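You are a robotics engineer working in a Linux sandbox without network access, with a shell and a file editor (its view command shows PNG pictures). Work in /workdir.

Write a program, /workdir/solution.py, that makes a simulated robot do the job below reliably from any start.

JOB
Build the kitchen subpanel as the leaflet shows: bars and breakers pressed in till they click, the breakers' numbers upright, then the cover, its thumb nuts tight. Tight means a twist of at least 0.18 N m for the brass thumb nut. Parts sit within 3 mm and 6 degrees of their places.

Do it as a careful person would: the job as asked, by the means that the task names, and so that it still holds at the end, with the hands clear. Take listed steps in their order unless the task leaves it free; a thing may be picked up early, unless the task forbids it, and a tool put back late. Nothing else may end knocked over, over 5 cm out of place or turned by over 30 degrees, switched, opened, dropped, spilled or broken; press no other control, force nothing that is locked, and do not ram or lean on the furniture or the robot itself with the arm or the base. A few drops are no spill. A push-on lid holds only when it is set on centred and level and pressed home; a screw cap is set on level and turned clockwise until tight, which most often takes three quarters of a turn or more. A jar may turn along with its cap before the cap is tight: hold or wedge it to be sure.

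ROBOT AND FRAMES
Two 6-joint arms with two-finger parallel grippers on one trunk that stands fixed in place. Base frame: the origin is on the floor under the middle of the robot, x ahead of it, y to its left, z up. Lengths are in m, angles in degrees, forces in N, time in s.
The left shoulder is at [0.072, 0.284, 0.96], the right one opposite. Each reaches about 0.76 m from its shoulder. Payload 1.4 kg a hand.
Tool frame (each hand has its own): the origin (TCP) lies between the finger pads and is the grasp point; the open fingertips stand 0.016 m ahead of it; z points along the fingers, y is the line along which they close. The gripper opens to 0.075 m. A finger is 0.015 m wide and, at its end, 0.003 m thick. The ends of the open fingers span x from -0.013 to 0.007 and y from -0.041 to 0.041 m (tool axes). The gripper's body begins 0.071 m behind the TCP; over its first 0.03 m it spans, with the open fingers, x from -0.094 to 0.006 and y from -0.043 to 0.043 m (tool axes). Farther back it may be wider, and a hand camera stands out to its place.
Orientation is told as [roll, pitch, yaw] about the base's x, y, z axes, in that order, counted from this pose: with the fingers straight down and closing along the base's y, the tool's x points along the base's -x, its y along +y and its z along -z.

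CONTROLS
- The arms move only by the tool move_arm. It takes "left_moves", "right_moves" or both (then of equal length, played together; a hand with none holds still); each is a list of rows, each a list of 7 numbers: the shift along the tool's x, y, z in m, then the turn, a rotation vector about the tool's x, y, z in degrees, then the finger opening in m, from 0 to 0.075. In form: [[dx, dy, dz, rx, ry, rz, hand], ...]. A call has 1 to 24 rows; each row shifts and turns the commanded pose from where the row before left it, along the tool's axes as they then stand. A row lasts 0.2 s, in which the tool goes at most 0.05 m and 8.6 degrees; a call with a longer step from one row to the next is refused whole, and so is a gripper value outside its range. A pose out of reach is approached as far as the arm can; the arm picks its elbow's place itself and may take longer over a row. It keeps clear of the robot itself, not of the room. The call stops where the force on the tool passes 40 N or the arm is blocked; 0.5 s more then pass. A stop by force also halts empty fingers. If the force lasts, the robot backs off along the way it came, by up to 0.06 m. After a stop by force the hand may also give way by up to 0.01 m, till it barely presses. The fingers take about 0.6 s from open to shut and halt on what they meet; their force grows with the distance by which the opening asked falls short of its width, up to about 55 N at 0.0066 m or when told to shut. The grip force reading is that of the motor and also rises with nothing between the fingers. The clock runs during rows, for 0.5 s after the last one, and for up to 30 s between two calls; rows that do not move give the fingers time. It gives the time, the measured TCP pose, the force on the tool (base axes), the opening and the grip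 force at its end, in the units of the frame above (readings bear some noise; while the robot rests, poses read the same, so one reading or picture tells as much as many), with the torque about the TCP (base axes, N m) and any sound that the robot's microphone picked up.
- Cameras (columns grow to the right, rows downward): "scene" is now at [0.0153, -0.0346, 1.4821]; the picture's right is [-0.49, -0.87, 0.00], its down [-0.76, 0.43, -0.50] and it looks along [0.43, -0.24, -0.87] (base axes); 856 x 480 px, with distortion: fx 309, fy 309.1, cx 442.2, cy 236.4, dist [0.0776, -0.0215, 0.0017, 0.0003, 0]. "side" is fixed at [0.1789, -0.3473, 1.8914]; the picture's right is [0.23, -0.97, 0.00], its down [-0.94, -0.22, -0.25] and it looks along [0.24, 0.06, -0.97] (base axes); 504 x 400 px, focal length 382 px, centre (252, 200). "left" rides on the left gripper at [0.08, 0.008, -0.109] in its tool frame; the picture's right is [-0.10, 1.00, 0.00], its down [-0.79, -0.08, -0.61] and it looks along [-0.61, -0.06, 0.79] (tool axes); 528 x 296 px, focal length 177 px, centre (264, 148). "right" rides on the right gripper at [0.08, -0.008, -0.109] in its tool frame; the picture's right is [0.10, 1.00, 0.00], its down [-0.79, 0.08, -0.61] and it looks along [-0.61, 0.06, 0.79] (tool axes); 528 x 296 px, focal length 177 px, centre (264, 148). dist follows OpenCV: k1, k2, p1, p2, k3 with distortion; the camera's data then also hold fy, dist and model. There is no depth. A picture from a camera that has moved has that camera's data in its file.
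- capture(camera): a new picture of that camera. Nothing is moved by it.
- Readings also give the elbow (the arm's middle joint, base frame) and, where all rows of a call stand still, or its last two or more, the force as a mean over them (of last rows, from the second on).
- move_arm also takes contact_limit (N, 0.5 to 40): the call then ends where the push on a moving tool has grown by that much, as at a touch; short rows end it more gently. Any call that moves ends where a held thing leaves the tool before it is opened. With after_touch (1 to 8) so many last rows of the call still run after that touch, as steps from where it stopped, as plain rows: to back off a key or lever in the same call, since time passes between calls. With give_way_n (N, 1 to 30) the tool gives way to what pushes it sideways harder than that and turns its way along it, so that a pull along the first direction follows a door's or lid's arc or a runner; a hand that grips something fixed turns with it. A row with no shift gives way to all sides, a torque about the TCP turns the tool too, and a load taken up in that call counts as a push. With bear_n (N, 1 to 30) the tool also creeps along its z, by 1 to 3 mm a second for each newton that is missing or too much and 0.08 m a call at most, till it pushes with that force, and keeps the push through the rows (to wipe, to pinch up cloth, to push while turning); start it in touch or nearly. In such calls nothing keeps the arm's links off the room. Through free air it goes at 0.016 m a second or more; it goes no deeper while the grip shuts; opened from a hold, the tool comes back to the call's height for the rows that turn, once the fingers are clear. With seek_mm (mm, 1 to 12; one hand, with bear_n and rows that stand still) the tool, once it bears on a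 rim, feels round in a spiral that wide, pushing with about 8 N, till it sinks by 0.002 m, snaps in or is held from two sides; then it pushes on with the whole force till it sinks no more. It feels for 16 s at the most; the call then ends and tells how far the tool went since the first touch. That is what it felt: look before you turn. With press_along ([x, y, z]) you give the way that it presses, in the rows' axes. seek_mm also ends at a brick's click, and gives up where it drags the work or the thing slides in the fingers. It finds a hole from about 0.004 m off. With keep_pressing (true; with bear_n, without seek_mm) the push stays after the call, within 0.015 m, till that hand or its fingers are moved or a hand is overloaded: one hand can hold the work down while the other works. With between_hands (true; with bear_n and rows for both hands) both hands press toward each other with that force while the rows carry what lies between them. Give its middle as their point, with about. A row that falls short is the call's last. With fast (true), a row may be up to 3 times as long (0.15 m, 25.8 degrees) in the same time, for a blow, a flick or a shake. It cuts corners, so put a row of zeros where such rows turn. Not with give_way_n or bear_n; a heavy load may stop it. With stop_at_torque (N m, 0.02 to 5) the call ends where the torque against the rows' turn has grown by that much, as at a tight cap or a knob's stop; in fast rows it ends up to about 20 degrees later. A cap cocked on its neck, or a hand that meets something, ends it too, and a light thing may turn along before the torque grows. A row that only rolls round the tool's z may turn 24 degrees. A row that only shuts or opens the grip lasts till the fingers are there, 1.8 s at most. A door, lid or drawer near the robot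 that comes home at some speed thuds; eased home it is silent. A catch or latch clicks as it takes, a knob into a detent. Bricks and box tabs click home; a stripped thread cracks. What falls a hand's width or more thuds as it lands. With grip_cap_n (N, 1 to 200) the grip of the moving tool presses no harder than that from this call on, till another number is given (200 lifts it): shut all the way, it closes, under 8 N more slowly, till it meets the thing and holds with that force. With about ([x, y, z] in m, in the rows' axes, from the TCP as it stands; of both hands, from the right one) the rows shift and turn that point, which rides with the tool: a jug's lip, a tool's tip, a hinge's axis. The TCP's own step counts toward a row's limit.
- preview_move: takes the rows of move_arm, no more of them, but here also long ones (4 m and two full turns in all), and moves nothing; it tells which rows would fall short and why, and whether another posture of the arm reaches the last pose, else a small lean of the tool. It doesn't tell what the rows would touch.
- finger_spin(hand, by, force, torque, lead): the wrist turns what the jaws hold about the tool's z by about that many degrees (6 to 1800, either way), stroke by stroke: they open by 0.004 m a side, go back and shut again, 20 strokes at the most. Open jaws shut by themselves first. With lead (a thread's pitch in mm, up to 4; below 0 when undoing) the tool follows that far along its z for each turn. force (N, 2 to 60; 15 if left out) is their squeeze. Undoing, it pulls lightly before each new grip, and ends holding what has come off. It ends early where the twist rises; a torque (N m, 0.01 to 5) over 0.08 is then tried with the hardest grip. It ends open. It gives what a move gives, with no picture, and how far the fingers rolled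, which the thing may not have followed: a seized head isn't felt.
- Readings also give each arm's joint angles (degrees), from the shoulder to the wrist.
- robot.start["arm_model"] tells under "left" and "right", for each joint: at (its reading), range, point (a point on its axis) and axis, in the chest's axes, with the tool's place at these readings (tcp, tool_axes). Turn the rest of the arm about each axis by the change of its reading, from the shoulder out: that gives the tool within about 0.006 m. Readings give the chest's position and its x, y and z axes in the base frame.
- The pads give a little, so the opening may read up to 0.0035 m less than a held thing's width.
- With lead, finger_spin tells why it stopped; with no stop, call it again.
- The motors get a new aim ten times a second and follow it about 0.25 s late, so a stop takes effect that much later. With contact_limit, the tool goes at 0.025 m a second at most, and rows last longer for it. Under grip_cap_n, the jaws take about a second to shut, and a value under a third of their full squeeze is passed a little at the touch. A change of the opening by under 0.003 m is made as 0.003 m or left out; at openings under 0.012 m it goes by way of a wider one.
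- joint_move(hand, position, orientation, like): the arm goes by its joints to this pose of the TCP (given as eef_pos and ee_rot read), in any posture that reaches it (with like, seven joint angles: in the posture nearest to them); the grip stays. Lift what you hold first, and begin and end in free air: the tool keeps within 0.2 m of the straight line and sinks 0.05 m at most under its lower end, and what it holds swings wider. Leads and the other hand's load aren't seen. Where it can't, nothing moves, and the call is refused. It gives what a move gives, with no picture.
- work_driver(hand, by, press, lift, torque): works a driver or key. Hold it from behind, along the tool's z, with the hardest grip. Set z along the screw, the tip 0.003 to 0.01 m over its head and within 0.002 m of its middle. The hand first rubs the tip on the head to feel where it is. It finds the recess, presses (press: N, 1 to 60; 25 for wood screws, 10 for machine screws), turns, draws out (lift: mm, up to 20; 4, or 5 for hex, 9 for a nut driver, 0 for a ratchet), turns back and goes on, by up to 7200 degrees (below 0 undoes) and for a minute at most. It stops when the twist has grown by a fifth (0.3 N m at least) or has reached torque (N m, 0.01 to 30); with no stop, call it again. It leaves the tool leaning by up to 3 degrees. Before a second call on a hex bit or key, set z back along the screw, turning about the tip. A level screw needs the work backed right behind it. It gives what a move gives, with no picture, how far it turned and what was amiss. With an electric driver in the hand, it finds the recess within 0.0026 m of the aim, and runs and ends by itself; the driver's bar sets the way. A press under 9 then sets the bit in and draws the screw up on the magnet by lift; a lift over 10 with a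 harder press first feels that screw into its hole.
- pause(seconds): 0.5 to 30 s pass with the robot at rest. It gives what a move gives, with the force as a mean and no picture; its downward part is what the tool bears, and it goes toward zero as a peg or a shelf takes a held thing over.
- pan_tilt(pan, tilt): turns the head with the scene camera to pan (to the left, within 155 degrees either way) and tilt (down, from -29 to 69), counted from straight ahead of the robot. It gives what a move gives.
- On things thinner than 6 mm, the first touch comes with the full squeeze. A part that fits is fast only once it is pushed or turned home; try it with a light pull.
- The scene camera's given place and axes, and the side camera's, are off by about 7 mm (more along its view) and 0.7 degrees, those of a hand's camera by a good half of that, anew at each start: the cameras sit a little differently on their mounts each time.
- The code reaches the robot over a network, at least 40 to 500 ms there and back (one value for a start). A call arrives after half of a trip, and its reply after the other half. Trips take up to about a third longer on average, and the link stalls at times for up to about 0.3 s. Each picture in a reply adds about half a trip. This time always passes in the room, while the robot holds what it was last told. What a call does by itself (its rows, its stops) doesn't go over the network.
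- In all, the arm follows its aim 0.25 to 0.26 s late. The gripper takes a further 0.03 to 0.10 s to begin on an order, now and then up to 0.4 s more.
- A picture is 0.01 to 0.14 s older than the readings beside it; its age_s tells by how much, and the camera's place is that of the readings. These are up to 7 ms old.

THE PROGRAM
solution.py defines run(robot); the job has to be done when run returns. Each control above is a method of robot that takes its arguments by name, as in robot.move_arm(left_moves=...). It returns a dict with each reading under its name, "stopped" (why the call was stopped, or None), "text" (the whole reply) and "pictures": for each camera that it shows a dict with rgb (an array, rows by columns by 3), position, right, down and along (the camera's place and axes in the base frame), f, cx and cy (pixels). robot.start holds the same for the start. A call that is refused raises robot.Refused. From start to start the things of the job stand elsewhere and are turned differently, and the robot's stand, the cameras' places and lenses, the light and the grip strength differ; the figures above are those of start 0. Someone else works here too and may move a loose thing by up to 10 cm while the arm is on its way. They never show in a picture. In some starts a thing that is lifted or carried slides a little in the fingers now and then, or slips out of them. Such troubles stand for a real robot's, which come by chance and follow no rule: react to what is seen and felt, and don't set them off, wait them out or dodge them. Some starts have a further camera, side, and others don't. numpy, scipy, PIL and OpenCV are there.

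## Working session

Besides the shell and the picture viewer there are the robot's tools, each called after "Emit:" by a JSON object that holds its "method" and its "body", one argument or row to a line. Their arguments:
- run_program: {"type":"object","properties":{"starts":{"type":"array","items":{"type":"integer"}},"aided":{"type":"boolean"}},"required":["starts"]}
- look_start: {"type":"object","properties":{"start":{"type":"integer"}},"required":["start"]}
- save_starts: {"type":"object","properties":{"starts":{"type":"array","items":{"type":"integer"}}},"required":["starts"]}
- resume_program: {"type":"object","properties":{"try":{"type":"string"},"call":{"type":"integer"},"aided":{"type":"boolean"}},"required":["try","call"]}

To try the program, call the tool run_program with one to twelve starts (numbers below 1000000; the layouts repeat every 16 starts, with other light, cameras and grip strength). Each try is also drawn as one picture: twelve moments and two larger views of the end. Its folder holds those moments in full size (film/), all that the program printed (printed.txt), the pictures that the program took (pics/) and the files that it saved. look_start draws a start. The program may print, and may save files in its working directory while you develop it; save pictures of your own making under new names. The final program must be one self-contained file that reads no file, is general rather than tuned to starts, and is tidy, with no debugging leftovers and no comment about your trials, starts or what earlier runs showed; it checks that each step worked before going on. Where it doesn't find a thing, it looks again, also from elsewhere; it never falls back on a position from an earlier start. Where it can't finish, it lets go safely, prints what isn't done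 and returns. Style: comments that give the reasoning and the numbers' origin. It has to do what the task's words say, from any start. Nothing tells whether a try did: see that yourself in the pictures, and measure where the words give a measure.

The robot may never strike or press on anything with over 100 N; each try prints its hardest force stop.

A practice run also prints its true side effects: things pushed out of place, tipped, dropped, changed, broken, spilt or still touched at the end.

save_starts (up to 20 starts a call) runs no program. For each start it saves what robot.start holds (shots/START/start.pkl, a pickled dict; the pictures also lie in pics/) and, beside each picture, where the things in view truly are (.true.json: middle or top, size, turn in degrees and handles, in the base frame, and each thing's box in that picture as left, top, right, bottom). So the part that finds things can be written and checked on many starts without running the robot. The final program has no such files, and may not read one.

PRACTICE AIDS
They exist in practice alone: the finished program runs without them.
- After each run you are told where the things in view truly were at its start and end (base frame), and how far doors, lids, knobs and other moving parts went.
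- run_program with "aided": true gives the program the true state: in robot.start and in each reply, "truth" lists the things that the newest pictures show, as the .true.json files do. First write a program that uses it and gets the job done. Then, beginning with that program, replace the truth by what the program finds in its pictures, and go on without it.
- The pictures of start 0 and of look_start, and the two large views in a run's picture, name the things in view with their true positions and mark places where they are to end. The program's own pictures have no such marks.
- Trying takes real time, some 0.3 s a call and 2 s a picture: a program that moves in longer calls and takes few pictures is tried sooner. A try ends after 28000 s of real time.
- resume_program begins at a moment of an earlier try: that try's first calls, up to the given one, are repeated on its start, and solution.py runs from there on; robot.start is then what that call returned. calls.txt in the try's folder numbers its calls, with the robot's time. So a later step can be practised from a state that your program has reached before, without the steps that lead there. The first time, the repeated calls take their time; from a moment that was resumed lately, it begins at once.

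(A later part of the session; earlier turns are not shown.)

```bash
cd /workdir; cat src/work.py
```

```text
from plan import *


def widest(cell, thing, tools, width, most=0.02):
    """The widest opening, up to most beyond the thing's width, at which the gripper keeps clear at these poses."""
    openings = np.minimum(width + np.arange(most, 0.005, -0.002), 0.075)
    gaps = [hand_gap(np.array(tools), opening, cell.solids(thing)[1:]).min() for opening in openings]
    return openings[np.argmax(np.minimum(gaps, 0.004) + 0.3 * openings)]


def approach(cell, thing, T, width, opening):
    """The pose just clear of a thing from which the gripper has the most room on its way to the grasp T."""
    ways = np.array([mix * np.array([0, 0, 1]) - (1 - mix) * T[:3, 2] for mix in (1, 0.67, 0.33, 0)])
    ways = pose(ways[:, None] / np.linalg.norm(ways, axis=1)[:, None, None] * np.arange(0.004, 0.041, 0.004)[:, None]) @ T
    way = max(ways, key=lambda tools: np.minimum(hand_gap(tools, opening, cell.solids()[1:]), 0.008).sum())
    clear = hand_gap(way, max(width - 0.008, 0), [(thing.kind.blocks, thing.T)]) > 0.006
    return way[max(clear.argmax(), 2) if clear.any() else -1]


def look_closely(cell, arm, thing):
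    """Brings the map of a thing and its neighbours, and the tool's place among them, up to date.

    If the thing isn't there, it is looked for elsewhere, and the answer is False."""
    cam = arm.picture()
    located = cell.locate(arm, cam)
    if not examine(cell, arm, cam, thing) and not examine(cell, arm, cam, thing, 0.13):
        cell.phantoms.append((thing.name, thing.middle))
        look_again(cell, arm, thing, thing.middle)
        return False
    if thing.resting:
        # That the thing rests on the bench tells the camera's height and tilt, also where the box is out of sight.
        shapes, things = cell.scene(cam, arm)
        k = things.index(thing)
        fit = Fit(cam, shapes, [k, 0] if located else [k], [k], diagonal(loose(0.002, 0.3), planar(thing.T, 0.003, rad(2))), BENCH, False)
        thing.T = fit.things[k][1]
        arm.believe(cam.T)
        note("close", "located" if located else "", cell.last_locate[0], "%.2f" % cell.last_locate[1], fmt(cell.last_locate[2][:3]), fmt(fit.x[:3] * 1e3))  #dev
    for other in cell.things:
        if other is not thing and other.T is not None and not other.home and np.linalg.norm(other.middle - thing.middle) < 0.13:
            old = other.T
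            if cell.refit(arm, cam, other, 0.003, 3).share.max() < 0.45:
                other.T = old
    return True


def moved(A, B):
    """Whether two poses differ by more than a plan's slack."""
    return np.linalg.norm((A - B)[:3, 3]) > 0.015 or np.linalg.norm((A - B)[:3, :3]) > 0.3


def take(cell, arm, thing, g):
    """Picks a thing up with its grasp number g. Returns False if a look shows that the plan no longer holds."""
    G, width, planned = thing.kind.tools[g], thing.kind.widths[g], thing.T
    arm.grip(widest(cell, thing, [planned @ G], width))
    cell.travel(arm, arm.solve(lookout(planned @ G))[0])
    if not look_closely(cell, arm, thing):
        return False
    thing.T = min(thing.T @ thing.kind.turns, key=lambda T: np.linalg.norm(T - planned))
    T = thing.T @ G
    opening = widest(cell, thing, [T], width)
    if moved(T, planned @ G) or not np.isfinite(strain(*arm.solve(T), 0.5)) or hand_gap(T[None], opening, cell.solids(thing)[1:])[0] < 0:
        note("replan", fmt(six(inv(planned) @ thing.T)), strain(*arm.solve(T), 0.5))  #dev
        thing.blame(g, 0.2)
        return False
    arm.grip(opening)
    hover = approach(cell, thing, T, width, opening)
    arm.line(hover, speed=0.06)
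    arm.settle(hover, 0.0018, PAD, tries=3)
    thing.sure = False
    arm.line(T, speed=0.04)
    if arm.settle(T, 0.0018, PAD, 0.8) < 0.005:
        arm.grip(0)
    note("gripped", fmt(six(inv(T) @ arm.tool())), "w %.1f of %.1f, open %.0f" % (arm.width * 1e3, width * 1e3, opening * 1e3), fmt((hover - T)[:3, 3] * 1e3, 0))  #dev
    # The pads give by up to 3.5 mm.
    if not -0.005 < arm.width - width < 0.002:
        arm.grip(opening)
        arm.line(hover, lookout(T))
        raise Setback("the fingers missed")
    # The pads have turned and pushed the thing's faces into line with their own.
    off = inv(T) @ arm.tool()
    cell.held, cell.origin, arm.load = thing, thing.T if thing.resting else None, arm.width
    cell.grasp = cell.anchor = G @ pose(off[:3, 3] * (1, 0, 1), rot(1, logm(off[:3, :3])[1]))
    arm.line(up(arm.tool(), 0.03))
    return True


def drag(cell, thing, after, start, end):
    """Draws a thing over the bench with the shut fingertips on its top, from start to end, towards the pose after."""
    planned = thing.T
    cost, arm, tools, tip = drag_hand(cell, np.linspace(start, end, 3), cell.solids(thing))
    note("drag", thing.name, "%.1f" % cost, arm.hand, fmt(start[:2] * 1e3, 0), fmt((end - start)[:2] * 1e3, 0))  #dev
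    arm.grip(0)
    cell.travel(arm, arm.solve(lookout(tools[0]))[0])
    if not look_closely(cell, arm, thing):
        return
    thing.T = min(thing.T @ thing.kind.turns, key=lambda T: np.linalg.norm(T - planned))
    if moved(thing.T, planned):
        return
    shift = pose(apply(thing.T @ inv(planned), start) - start)
    tools, thing.sure = shift @ tools, False
    # Pads grip better than the bench does, so a few newtons take the thing along; a two-pole breaker slips at 3 N.
    force, way = 6 if "green" in thing.name else 4, (end - start) / np.linalg.norm(end - start)
    arm.settle(arm.over(tools[0], 0.008, tip), 0.002, tip, turn=0.01)
    arm.push((0, 0, -force), tip, arm.lower(tools[0], tip))
    arm.line(*tools[1:], speed=0.04, touch=True, bend=arm.bend(force * (0.5 * way - (0, 0, 1)), tip))
    thing.T = shift @ after
    arm.relax()
    arm.line(up(arm.tool(), 0.02), lookout(arm.tool()))
    look_closely(cell, arm, thing)


def watch(cell, arm, T):
    """Looks at the held thing and the box. Returns the thing's shift and turn from pose T."""
    cam = arm.picture()
    gripped, share = cell.anchor, refit_held(cell, arm, cam)
    cell.locate(arm, cam)
    miss = offset(T, arm.tool() @ inv(cell.grasp))
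    note("watch", mmd(miss), "held %.2f" % share, fmt(six(inv(gripped) @ cell.grasp)), "slid" * (cell.anchor is not gripped), cell.last_locate[0], "%.2f" % cell.last_locate[1], truly(cell, cell.held, arm.tool() @ inv(cell.grasp)))  #dev
    cell.scene(cam, arm); show(cell, cam, [cell.held.T], cell.held)  #dev
    return miss


def align(cell, arm, T, height, within, turn=0.03, tries=5):
    """Brings the held thing to where it will sink by this height to pose T, by pictures of it and of the box."""
    for k in range(tries + 1):
        hover = arm.over(T @ cell.grasp, height, cell.foot)
        if k and arm.settle(hover, within, cell.foot, turn=turn, tries=0) < within:
            return True
        if k < tries:
            arm.settle(hover, 0.7 * within, cell.foot, turn=turn)
            watch(cell, arm, hover @ inv(cell.grasp))
    return False


def carry(cell, arm, poses, fees, entry, height):
    """Takes the held thing to about this height over that of the poses which suits the grasp best, and returns the pose."""
    there = None
    for _ in range(4):
        tools = poses @ cell.grasp
        cost = fees + strain(*arm.solve(tools), 0.5) + strain(*arm.solve(entry @ tools), 0.3) / 2
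        cost += tightness([arm], tools, np.full(len(tools), arm.width), cell.solids())[0]
        if not np.isfinite(cost.min()):
            break
        if there is not None and cost[there] < cost.min() + 1.5:
            return poses[there]
        there = cost.argmin()
        note("carry to", there, "%.1f" % cost[there])  #dev
        cell.travel(arm, arm.solve(arm.over(tools[there], height, cell.foot))[0])
        watch(cell, arm, poses[there])
    raise Setback("the grasp doesn't suit the place")


def touch_down(cell, arm, T, force):
    """Lowers the held thing to pose T and lets it bear with a force. Returns its shift and turn from T."""
    joints = arm.lower(T @ cell.grasp, cell.foot)
    pre = offset(T, arm.tool() @ inv(cell.grasp))  #dev
    arm.push((0, 0, -force), cell.foot, joints)
    mid = offset(T, arm.tool() @ inv(cell.grasp))  #dev
    arm.relax()
    note("down", mmd(pre), mmd(mid), mmd(offset(T, arm.tool() @ inv(cell.grasp))))  #dev
    return offset(T, arm.tool() @ inv(cell.grasp))


def let_go(cell, arm, T):
    """Opens the fingers on the held thing, which comes to rest at T, and draws the hand away."""
    thing, tool, width = cell.held, arm.tool(), arm.width + 0.001
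    opening = widest(cell, thing, [tool], width, 0.014)
    cell.held, thing.T, thing.sure = None, T, False
    arm.grip(opening)
    arm.line(approach(cell, thing, tool, width, opening), lookout(tool), speed=0.06)


def put_down(cell, arm, T):
    """Sets the held thing on the bench: at pose T, or elsewhere if there is none or the way it is held doesn't allow that."""
    stops, tolls = stops_for(cell, cell.held)
    if T is not None:
        stops, tolls = np.concatenate([[T], stops]), np.r_[0, 4 + tolls + np.linalg.norm(stops - T, axis=(1, 2))]
    T = carry(cell, arm, stops, tolls, np.eye(4), 0.03)
    arm.settle(arm.over(T @ cell.grasp, 0.012, cell.foot), 0.003, cell.foot, turn=0.06)
    let_go(cell, arm, pose(touch_down(cell, arm, T, 2.0)[:3] * (1, 1, 0)) @ T)


def fingertip(cell, point):
    """The arm, the pose of its shut gripper and the point of that which press on a point with the least bend in the joints."""
    yaws, leans = np.meshgrid(rad(np.arange(-30, 31, 5)), rad(np.arange(-60, 31, 2)))
    options = []
    for arm in cell.arms:
        # The hand leans about its closing axis, so that both fingers bear.
        R = rot(2, np.arctan2(*(point - BASE[arm.hand])[1::-1]) + yaws.ravel()) @ rot(1, leans.ravel()) @ DOWN
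        low = FINGERS[((R @ FINGERS[:, :3].T)[:, 2] - FINGERS[:, 3]).argmin(1)]
        tips = low[:, :3] * (1, 0, 1) - low[:, 3:4] * R[:, 2]
        tools = pose(point - (R @ tips[..., None])[..., 0], R)
        joints, spare = arm.solve(tools)
        bends = np.abs(jacobian(arm.hand, joints, tips)[:, 2] / STIFFNESS)
        cost = strain(joints, spare) + 300 * bends.max(1) + 200 * bends.sum(1) + 400 * bends[:, 4:].sum(1) + np.where(spare > 0.011, 0, 9)
        gaps = hand_gap(up(tools, 0.004), 0.0, cell.solids())
        options += zip(cost + crowding(gaps + 0.001), [arm] * len(R), tools, tips)
    note("fingertip cost %.1f" % min(o[0] for o in options))  #dev
    return min(options, key=lambda option: option[0])[1:]


def press(cell, thing, S):
    """Presses a part into its seat S with the shut fingertips on its top. Returns whether it clicked.

    The push has to aim at the middle of the part's foot. On a bar it may slant outward by 10 degrees, which spares joint 4."""
    spot, slant = ((0, 0, 0.023), 0.17) if "bar" in thing.name else ((0.003, 0, 0.0603), 0.0)
    arm, T, tip = fingertip(cell, apply(S, spot))
    outward = (T[:3, 3] - BASE[arm.hand]) * (1, 1, 0)
    outward /= np.linalg.norm(outward)
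    J = jacobian(arm.hand, arm.solve(T)[0], tip)[:3] / STIFFNESS
    way = np.clip((J[2, 3] - J[2, 1]) / (outward @ J[:, 3]), 0, slant) * outward - (0, 0, 1)
    T = pose(-spot[2] * way * (1, 1, 0)) @ T
    arm.grip(0)
    cell.travel(arm, arm.solve(arm.over(T, 0.025, tip))[0])
    cam = arm.picture()
    cell.locate(arm, cam)
    thing.T = S
    fit = cell.refit(arm, cam, thing, 0.002, 2, 3)
    note("seated", fmt(six(inv(S) @ thing.T)), "%.2f" % fit.share.max(), arm.hand, "lean %.0f" % np.degrees(np.arccos(-T[2, 2])), truly(cell, thing, thing.T))  #dev
    show(cell, cam, [thing.T], thing)  #dev
    if fit.share.max() < 0.25 or np.linalg.norm(offset(S, thing.T, spot)[:3]) > 0.008:
        return False
    T = pose(apply(thing.T, spot) - apply(S, spot)) @ T
    arm.settle(arm.over(T, 0.008, tip), 0.0012, tip, turn=0.01)
    clicks, joints = cell.clicks, arm.lower(T, tip)
    # The line of the push is uncertain by some millimetres, so it sweeps across the foot's narrow side.
    narrow = thing.kind.size[:2].argmin()
    ways = way + np.outer((0, -0.5, -1, 0, 0.5, 1, 0), S[:3, narrow]) * min(0.3 * thing.kind.size[narrow] / spot[2], 0.18)
    # At about 11 degrees of bend in a joint the arm stops as blocked.
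    most = ways * rad(10.5) / np.abs(arm.bend(ways, tip)).max(1, keepdims=True)
    try:
        for share in (0.15, 0.35, 0.5, 0.65, 0.8, 0.9, 1, 1.1):
            arm.push(share * (most if share > 0.4 else most[0]), tip, joints)
            slid = offset(T, arm.tool(), tip)[:3]
            note("press", "%.1f" % (share * -most[0, 2]), fmt(way, 2), fmt(slid * 1e3), fmt(arm.force), arm.reply.get("heard"), fmt(np.degrees(arm.aim - arm.read)))  #dev
            if cell.clicks > clicks or np.linalg.norm(slid[:2]) > 0.009:
                break
        arm.relax()
    except Setback:
        note("blocked")  #dev
    arm.line(up(arm.tool(), 0.025))
    return cell.clicks > clicks


def fit_bar(cell, arm, thing, S):
    goal = carry(cell, arm, *goals_for(cell, thing.name, S), 0.025)
    for _ in range(3):
        align(cell, arm, goal, 0.012, 0.0014, tries=3)
        touch_down(cell, arm, goal, 4.0)
        # The pocket's funnel takes each end of the bar from 3.2 mm off.
        miss = watch(cell, arm, goal)
        if max(abs(miss[0]) + abs(miss[5]) * thing.kind.size[1] / 2, abs(miss[1])) < 0.0028 and miss[2] < 0.006:
            return let_go(cell, arm, S)
        arm.line(arm.over(goal @ cell.grasp, 0.014, cell.foot))
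    raise Setback("the bar doesn't find its pocket")


def slip_between(cell, arm, S, side):
    """Two neighbours leave a breaker 0.8 mm a side. So it goes in rolled: low edge first, then sliding down one of them."""
    low, toward = apply(inv(cell.grasp), (0, side * 0.0123, 0)), side * S[:3, 1]
    for _ in range(4):
        start = rolled(S, side, 0.004, 7, 0.004)
        align(cell, arm, start, 0.017, 0.0015, 0.04, 3)
        arm.lower(start @ cell.grasp, low)
        note("edge down", fmt(six(inv(start) @ arm.tool() @ inv(cell.grasp))))  #dev
        if offset(start @ cell.grasp, arm.tool(), low)[2] < 0.0035:
            arm.line(rolled(S, side, 0.006, 7) @ cell.grasp, speed=0.01, touch=True, bend=arm.bend(2 * toward - (0, 0, 0.5), low))
            note("edge across", fmt(six(inv(rolled(S, side, 0.006, 7)) @ arm.tool() @ inv(cell.grasp))))  #dev
            arm.line(*[rolled(S, side, *step) @ cell.grasp for step in ((0.009, 2.5), (0.02, 2), (0.028, 1))], speed=0.02, touch=True,
                     bend=arm.bend(toward - (0, 0, 1), low))
            note("between", mmd(offset(rolled(S, side, 0.028, 1), arm.tool() @ inv(cell.grasp))))  #dev
            if offset(rolled(S, side, 0.028, 1) @ cell.grasp, arm.tool(), low)[2] < 0.007:
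                return
        arm.line(arm.over(start @ cell.grasp, 0.02, low), speed=0.05)
    raise Setback("the breaker doesn't get between its neighbours")


def fit_breaker(cell, arm, thing, S):
    sides = neighbours(cell, S, thing.kind.size[1])
    carry(cell, arm, *goals_for(cell, thing.name, S), 0.06 if sides else 0.03)
    if len(sides) == 2:
        slip_between(cell, arm, S, sides[0])
    elif sides:
        beside = S @ pose((0, -0.007 * sides[0], 0.025)) @ cell.grasp
        arm.line(up(beside, 0.047))
        arm.settle(up(beside, 0.047), 0.003, cell.foot, tries=2)
        arm.line(beside, speed=0.05)
    # Over a neighbour the fingers can't go all the way down: from there the breaker slides.
    solids = cell.solids()
    end = next(up(S, h) for h in np.arange(0, 0.03, 0.001) if hand_gap(up(S, h)[None] @ cell.grasp, arm.width + 0.008, solids)[0] > 0.001)
    for _ in range(3):
        align(cell, arm, end, 0.008 if sides else 0.022, 0.0015, 0.02, 3)
        touch_down(cell, arm, end, 2.0)
        # The tray's funnel takes the breaker from 3.2 mm off.
        miss = watch(cell, arm, end)
        if np.abs(miss[:2]).max() < 0.0026 and miss[2] < 0.005:
            return let_go(cell, arm, S)
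    raise Setback("the breaker doesn't find its place")


def slide_on(cell, arm, end, depth, turn):
    """Sets the held thing on its studs and lets it down them, by this depth, to the pose end."""
    top, angles = up(end, depth), np.arange(0, 4.1 * np.pi, np.pi / 6)
    for _ in range(4):
        align(cell, arm, top, 0.01, 0.001, turn, 5)
        note("aligned", mmd(offset(top, arm.tool() @ inv(cell.grasp))))  #dev
        for radius in (0, 0.002, 0.004):
            if radius:
                # It rests on a stud's tip: it feels round under a light push, till the hole comes by.
                spiral = np.c_[np.cos(angles), np.sin(angles), 0 * angles] * np.linspace(radius - 0.002, radius, len(angles))[:, None]
                arm.line(*pose(spiral) @ up(top, -0.003) @ cell.grasp, speed=0.012, touch=True, bend=arm.bend((0, 0, -1), cell.foot))
                note("spiral", radius, mmd(offset(top, arm.tool() @ inv(cell.grasp))))  #dev
            elif touch_down(cell, arm, up(top, -0.004), 1.0)[2] > 0.0045:
                continue
            if offset(top, arm.tool() @ inv(cell.grasp))[2] < -0.0015:
                arm.line(end @ cell.grasp, speed=0.02, touch=True, bend=arm.bend((0, 0, -1), cell.foot))
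                if watch(cell, arm, end)[2] < 0.0045:
                    return
        arm.line(up(arm.tool(), 0.008), arm.over(top @ cell.grasp, 0.015, cell.foot), speed=0.04)
        watch(cell, arm, top)
    raise Setback("it doesn't find its studs")


def fit_cover(cell, arm, thing, S):
    carry(cell, arm, *goals_for(cell, thing.name, S), 0.045)
    slide_on(cell, arm, S, STUD_TIP / 1000 - RIM / 1000, 0.12)
    let_go(cell, arm, S)


def check_cover(cell, thing, S):
    """Looks from both sides whether the cover lies on the box's rim."""
    misses = []
    for arm, y in zip(cell.arms, (0.1, -0.1)):
        for cam in hand_view(cell, arm, (-0.03, y, 0.06), (-0.2, y, 0.2)):
            thing.T = S
            if cell.locate(arm, cam) and cell.refit(arm, cam, thing, 0.002, 1, 2).share.max() > 0.4:
                misses.append(np.linalg.norm(offset(S, thing.T, (-0.03, y, 0))[:3]))
            note("cover", fmt(six(inv(S) @ thing.T)), fmt(cell.last_locate[3:], 2), misses, truly(cell, thing, thing.T))  #dev
            show(cell, cam, [thing.T], thing)  #dev
    return np.mean(misses or 1) < 0.003


def best_stroke(cell, thing, S):
    """The arm and the tool poses of the longest clockwise stroke round a stud, the hand leaning about its closing axis."""
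    grasps = thing.kind.tools[thing.kind.tools[:, 1, 1] > 0]
    tools = up(S, 0.002) @ pose(R=rot(2, -rad(np.arange(0, 360, 5)))) @ grasps[:, None]
    flat, solids, options = tools.reshape(-1, 4, 4), cell.solids(thing), []
    gap = np.minimum(hand_gap(flat, 0.026, solids), hand_gap(flat, 0.044, solids))
    for arm in cell.arms:
        joints, spare = arm.solve(flat)
        cost = np.where((gap > 0.003) & (spare > 0.008), strain(joints, spare, 1.5), np.inf).reshape(len(grasps), -1)
        for row, way in zip(np.tile(cost, 2), np.tile(tools, (1, 2, 1, 1))):
            for first in np.nonzero(np.isinf(row[:-1]) & np.isfinite(row[1:]))[0][:2] + 1:
                count = np.isinf(np.r_[row[first:], np.inf]).argmax()
                options.append((count - row[first:first + count].mean(), arm, way[first:first + count]))
    return max(options, key=lambda option: option[0], default=(0, None, None))[1:]


def nut_height(cell, arm, thing, way):
    """Goes to look at a nut from the start of its stroke. Returns how far it stands over the cover."""
    S = thing.T
    cell.travel(arm, arm.solve(lookout(way[0]))[0])
    cam = arm.picture()
    cell.locate(arm, cam)
    shapes, things = cell.scene(cam, arm)
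    k = things.index(thing)
    fit = Fit(cam, shapes, [k], [k], diagonal(np.zeros((6, 0)), np.diag([0.0003, 0.0003, 0.005, 0.005, 0.005, 0])), BENCH)
    note("nut height", fmt(fit.x[6:9] * 1e3), "%.2f" % fit.share[k], cell.last_locate[0], "%.2f" % cell.last_locate[1], truly(cell, thing, S))  #dev
    show(cell, cam, [fit.things[k][1]], thing)  #dev
    return fit.x[8]


def stroke(arm, way, squeeze, twist, turning):
    """Grips a nut and turns it along the way till the twist grows by so much. Returns the degrees turned, and whether it did."""
    arm.grip(0, grip_cap_n=squeeze)
    if not 0.021 < arm.width < 0.028:
        raise Setback("no nut between the fingers")
    start, tight = arm.tool(), False
    try:
        arm.follow(arm.solve(way[1:])[0], touch=True, turning=turning, stop_at_torque=twist)
    except Stopped as stop:
        tight = "torque" in str(stop)
        if not tight:
            raise
    finally:
        note("stroke", squeeze, tight, "w %.1f f %.0f" % (arm.width * 1e3, arm.reply[arm.hand + "_gripper_force"]), "tz %.2f" % arm.reply[arm.hand + "_torque"][2], fmt(six(inv(way[-1]) @ arm.tool())), arm.reply.get("heard"))  #dev
        k = np.linalg.norm(way - arm.tool(), axis=(1, 2)).argmin()
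        arm.grip(0.044, grip_cap_n=200)
    arm.follow(arm.solve(way[k::-1])[0])
    return 5 * k, tight


def tighten(cell, thing, S):
    """Runs a nut down its stud and tightens it. Returns whether it is tight on the cover."""
    arm, way = best_stroke(cell, thing, S)
    if arm is None:
        return False
    arm.grip(0.044)
    thing.T = S
    before = nut_height(cell, arm, thing, way)
    arm.line(up(way[0], 0.025), up(way[0], THREAD), speed=0.06)
    turned, firm, done = 0, False, False
    while not done and turned < 360 * (TURNS + 3):
        here = up(way, THREAD * max(1 - turned / 360 / TURNS, 0))
        # Squeezed with 25 N the pads slip at about 0.35 N m, which spares the thread when the nut comes home at speed.
        # Then the full grip and a slow turn have to meet 0.3 N m at once: well over the 0.18 asked for.
        by, tight = stroke(arm, here[:6], 200, 0.3, 8) if firm else stroke(arm, here, 25, 0.2, 37)
        turned, done, firm = turned + by, firm and tight, tight
    note("turned", turned, done)  #dev
    arm.line(up(arm.tool(), 0.025))
    # A nut that binds early stands high. The height seen is off by up to 3 mm, but by the same before and after.
    after = nut_height(cell, arm, thing, way)
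    return done and (turned > 180 * TURNS or after < 0.0025 or before - after > 0.003)


def fit_nut(cell, arm, thing, S):
    end = carry(cell, arm, *goals_for(cell, thing.name, S), 0.03)
    slide_on(cell, arm, end, (STUD_TIP - RIM - 2) / 1000 - THREAD, 0.03)
    let_go(cell, arm, end)


# For each sort of part: how it is brought onto its seat, and how it is made fast there.
METHODS = dict(bar=(fit_bar, press), breaker=(fit_breaker, press), cover=(fit_cover, check_cover), nut=(fit_nut, tighten))


def transfer(cell, thing, steps, S):
    """Carries out a plan's first step. If that is also its last, and there is a seat S, the thing goes onto that."""
    note("plan", thing.name, desc(thing, steps))  #dev
    arm, g, thing.T, goal = steps[0]
    try:
        if take(cell, arm, thing, g):
            if len(steps) > 1 or S is None:
                put_down(cell, arm, goal)
            else:
                METHODS[thing.name.split()[-1]][0](cell, arm, thing, S)
    except Setback:
        thing.blame(g, 1.5)
        raise


def next_move(cell, things, goals, S=None, spared=()):
    """The move that best helps one of the things towards the goal poses, as a function to call; None if there is none."""
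    cost, steps, thing = min(((*plan(cell, t, *goals), t) for t in things), key=lambda option: option[0])
    hardship = effort(cell, thing, thing.T, cell.solids(thing)) if steps else np.inf
    note("next", thing.name, "%.1f %.1f" % (cost, hardship))  #dev
    # A thing that is hard to grasp where it lies is first pulled to a better place.
    for t in things if not steps else [thing] if hardship > 4 else []:
        cost, pull = plan_pull(cell, t) if t.resting and t.name != "cover" else (np.inf, None)
        if cost < hardship:
            return functools.partial(drag, cell, t, *pull)
    if steps:
        return functools.partial(transfer, cell, thing, steps, S)
    # Where neither works, it is hemmed in: that neighbour goes whose absence, with that of the nearer ones, frees it.
    for t in things if len(spared) < 2 else ():
        others = [o for o in cell.things if o.T is not None and not o.home and o is not t and o not in spared and o.name != "cover"]
        others = sorted(others, key=lambda o: np.linalg.norm(o.middle - t.middle))[:5]
        for k, other in enumerate(others):
            if plan(cell, t, *goals, without=others[:k + 1])[1] or t.resting and plan_pull(cell, t, others[:k + 1])[1]:
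                move = next_move(cell, [other], (*stops_for(cell, other, avoid=t.middle), None), spared=(*spared, t))
                if move:
                    return move
    return None


def choose(cell, name, S):
    """The next move for a part of this name and its seat S, or None."""
    loose = [t for t in cell.things if t.T is not None and not t.home]
    # What lies behind the box is fetched out first: to get at it, the hand's camera has to dip into the empty box.
    bench, _, *fixed = cell.solids(*loose)
    built = [block("steel", 100, 150, (0, STUD_TIP + 5))], cell.box
    for t in loose:
        if t.name != name and apply(inv(cell.box), t.middle)[0] > 0.1:
            if effort(cell, t, t.T, [bench, built, *fixed]) > effort(cell, t, t.T, [bench, *fixed]) + 4:
                if move := next_move(cell, [t], (*stops_for(cell, t), None)):
                    return move
    things = [t for t in loose if t.name == name]
    return next_move(cell, things, goals_for(cell, name, S), S) if things else None


def recover(cell):
    """Frees the hand after a setback: what it has lost is looked for, and what it holds is put back."""
    arm, thing = cell.arm, cell.held
    lost = thing and arm.width < arm.load - 0.004
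    if lost:
        cell.held, thing.T, thing.strayed, arm.load = None, None, True, 0.0
    arm.relax()
    where = arm.tool()
    arm.line(up(where, 0.04), speed=0.06)
    if lost:
        look_again(cell, arm, thing, where[:3, 3])
    elif thing:
        put_down(cell, arm, cell.origin)


def on_seat(thing, S):
    """Whether a thing stands on the seat S, or up its stud, give or take what a picture from afar leaves open."""
    miss = min((offset(S, T) for T in thing.T @ thing.kind.turns), key=lambda miss: np.linalg.norm(miss[3:]))
    return np.linalg.norm(miss / (0.005, 0.005, 0.009, 0.15, 0.15, 0.2)) < 1


def install(cell, name, S):
    """Brings a part of this name to its seat S and makes it fast, deciding anew after every move. Returns whether that worked."""
    troubled, failures = False, 0
    for _ in range(30):
        try:
            if troubled:
                recover(cell)
            troubled = False
            save(cell, name)  #dev
            things = [t for t in cell.things if t.name == name and not t.home and t.T is not None]
            thing = next((t for t in things if on_seat(t, S)), None)
            # After three vain tries a part is taken out and set in afresh, but a nut is never pulled at.
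            if thing and (failures % 4 < 3 or "nut" in name):
                failures += 1
                if METHODS[name.split()[-1]][1](cell, thing, S):
                    thing.T, thing.home = S, True
                    return True
                note("NOT FAST", name)  #dev
                look_again(cell, cell.arm, thing, S[:3, 3])
            elif move := choose(cell, name, S):
                failures += bool(thing)
                move()
            else:
                note("NO MOVE", name, len(things))  #dev
                failures += 3
                for t in things:
                    t.T, t.mishaps = None, 0.0
                survey(cell)
        except Setback as setback:
            note("SETBACK", name, setback)  #dev
            troubled = True
        if failures > 8 and not troubled:
            break
    return False


def begin(cell):
    """Finds the box, calibrates both arms on it and finds the parts. Returns whether there is a box."""
    cell.things = [Thing(name) for name in TELLTALE for part, _ in LEAFLET if part == name]
    cams = [find_box(cell)]
    if cell.box is not None:
        for arm in cell.arms:
            cams += cell.calibrate(arm)
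        survey(cell, cams)
    return cell.box is not None


def stand_down(cell):
    """Puts down what a hand may still hold, and takes both hands away."""
    for step in (recover, recover, *[functools.partial(Cell.park, arm=arm) for arm in cell.arms * 2]):
        if cell.held or step is not recover:
            with contextlib.suppress(Setback):
                step(cell)


def run(robot):
    cv2.setNumThreads(1)
    cell, left = Cell(robot), list(LEAFLET)
    try:
        if begin(cell):
            while left and install(cell, left[0][0], cell.box @ left[0][1]):
                left.pop(0)
    except Setback as setback:
        print("Stopped:", setback)
    stand_down(cell)
    print("Not done: " + ", ".join(name for name, _ in left) if left else "The subpanel is built.")
```

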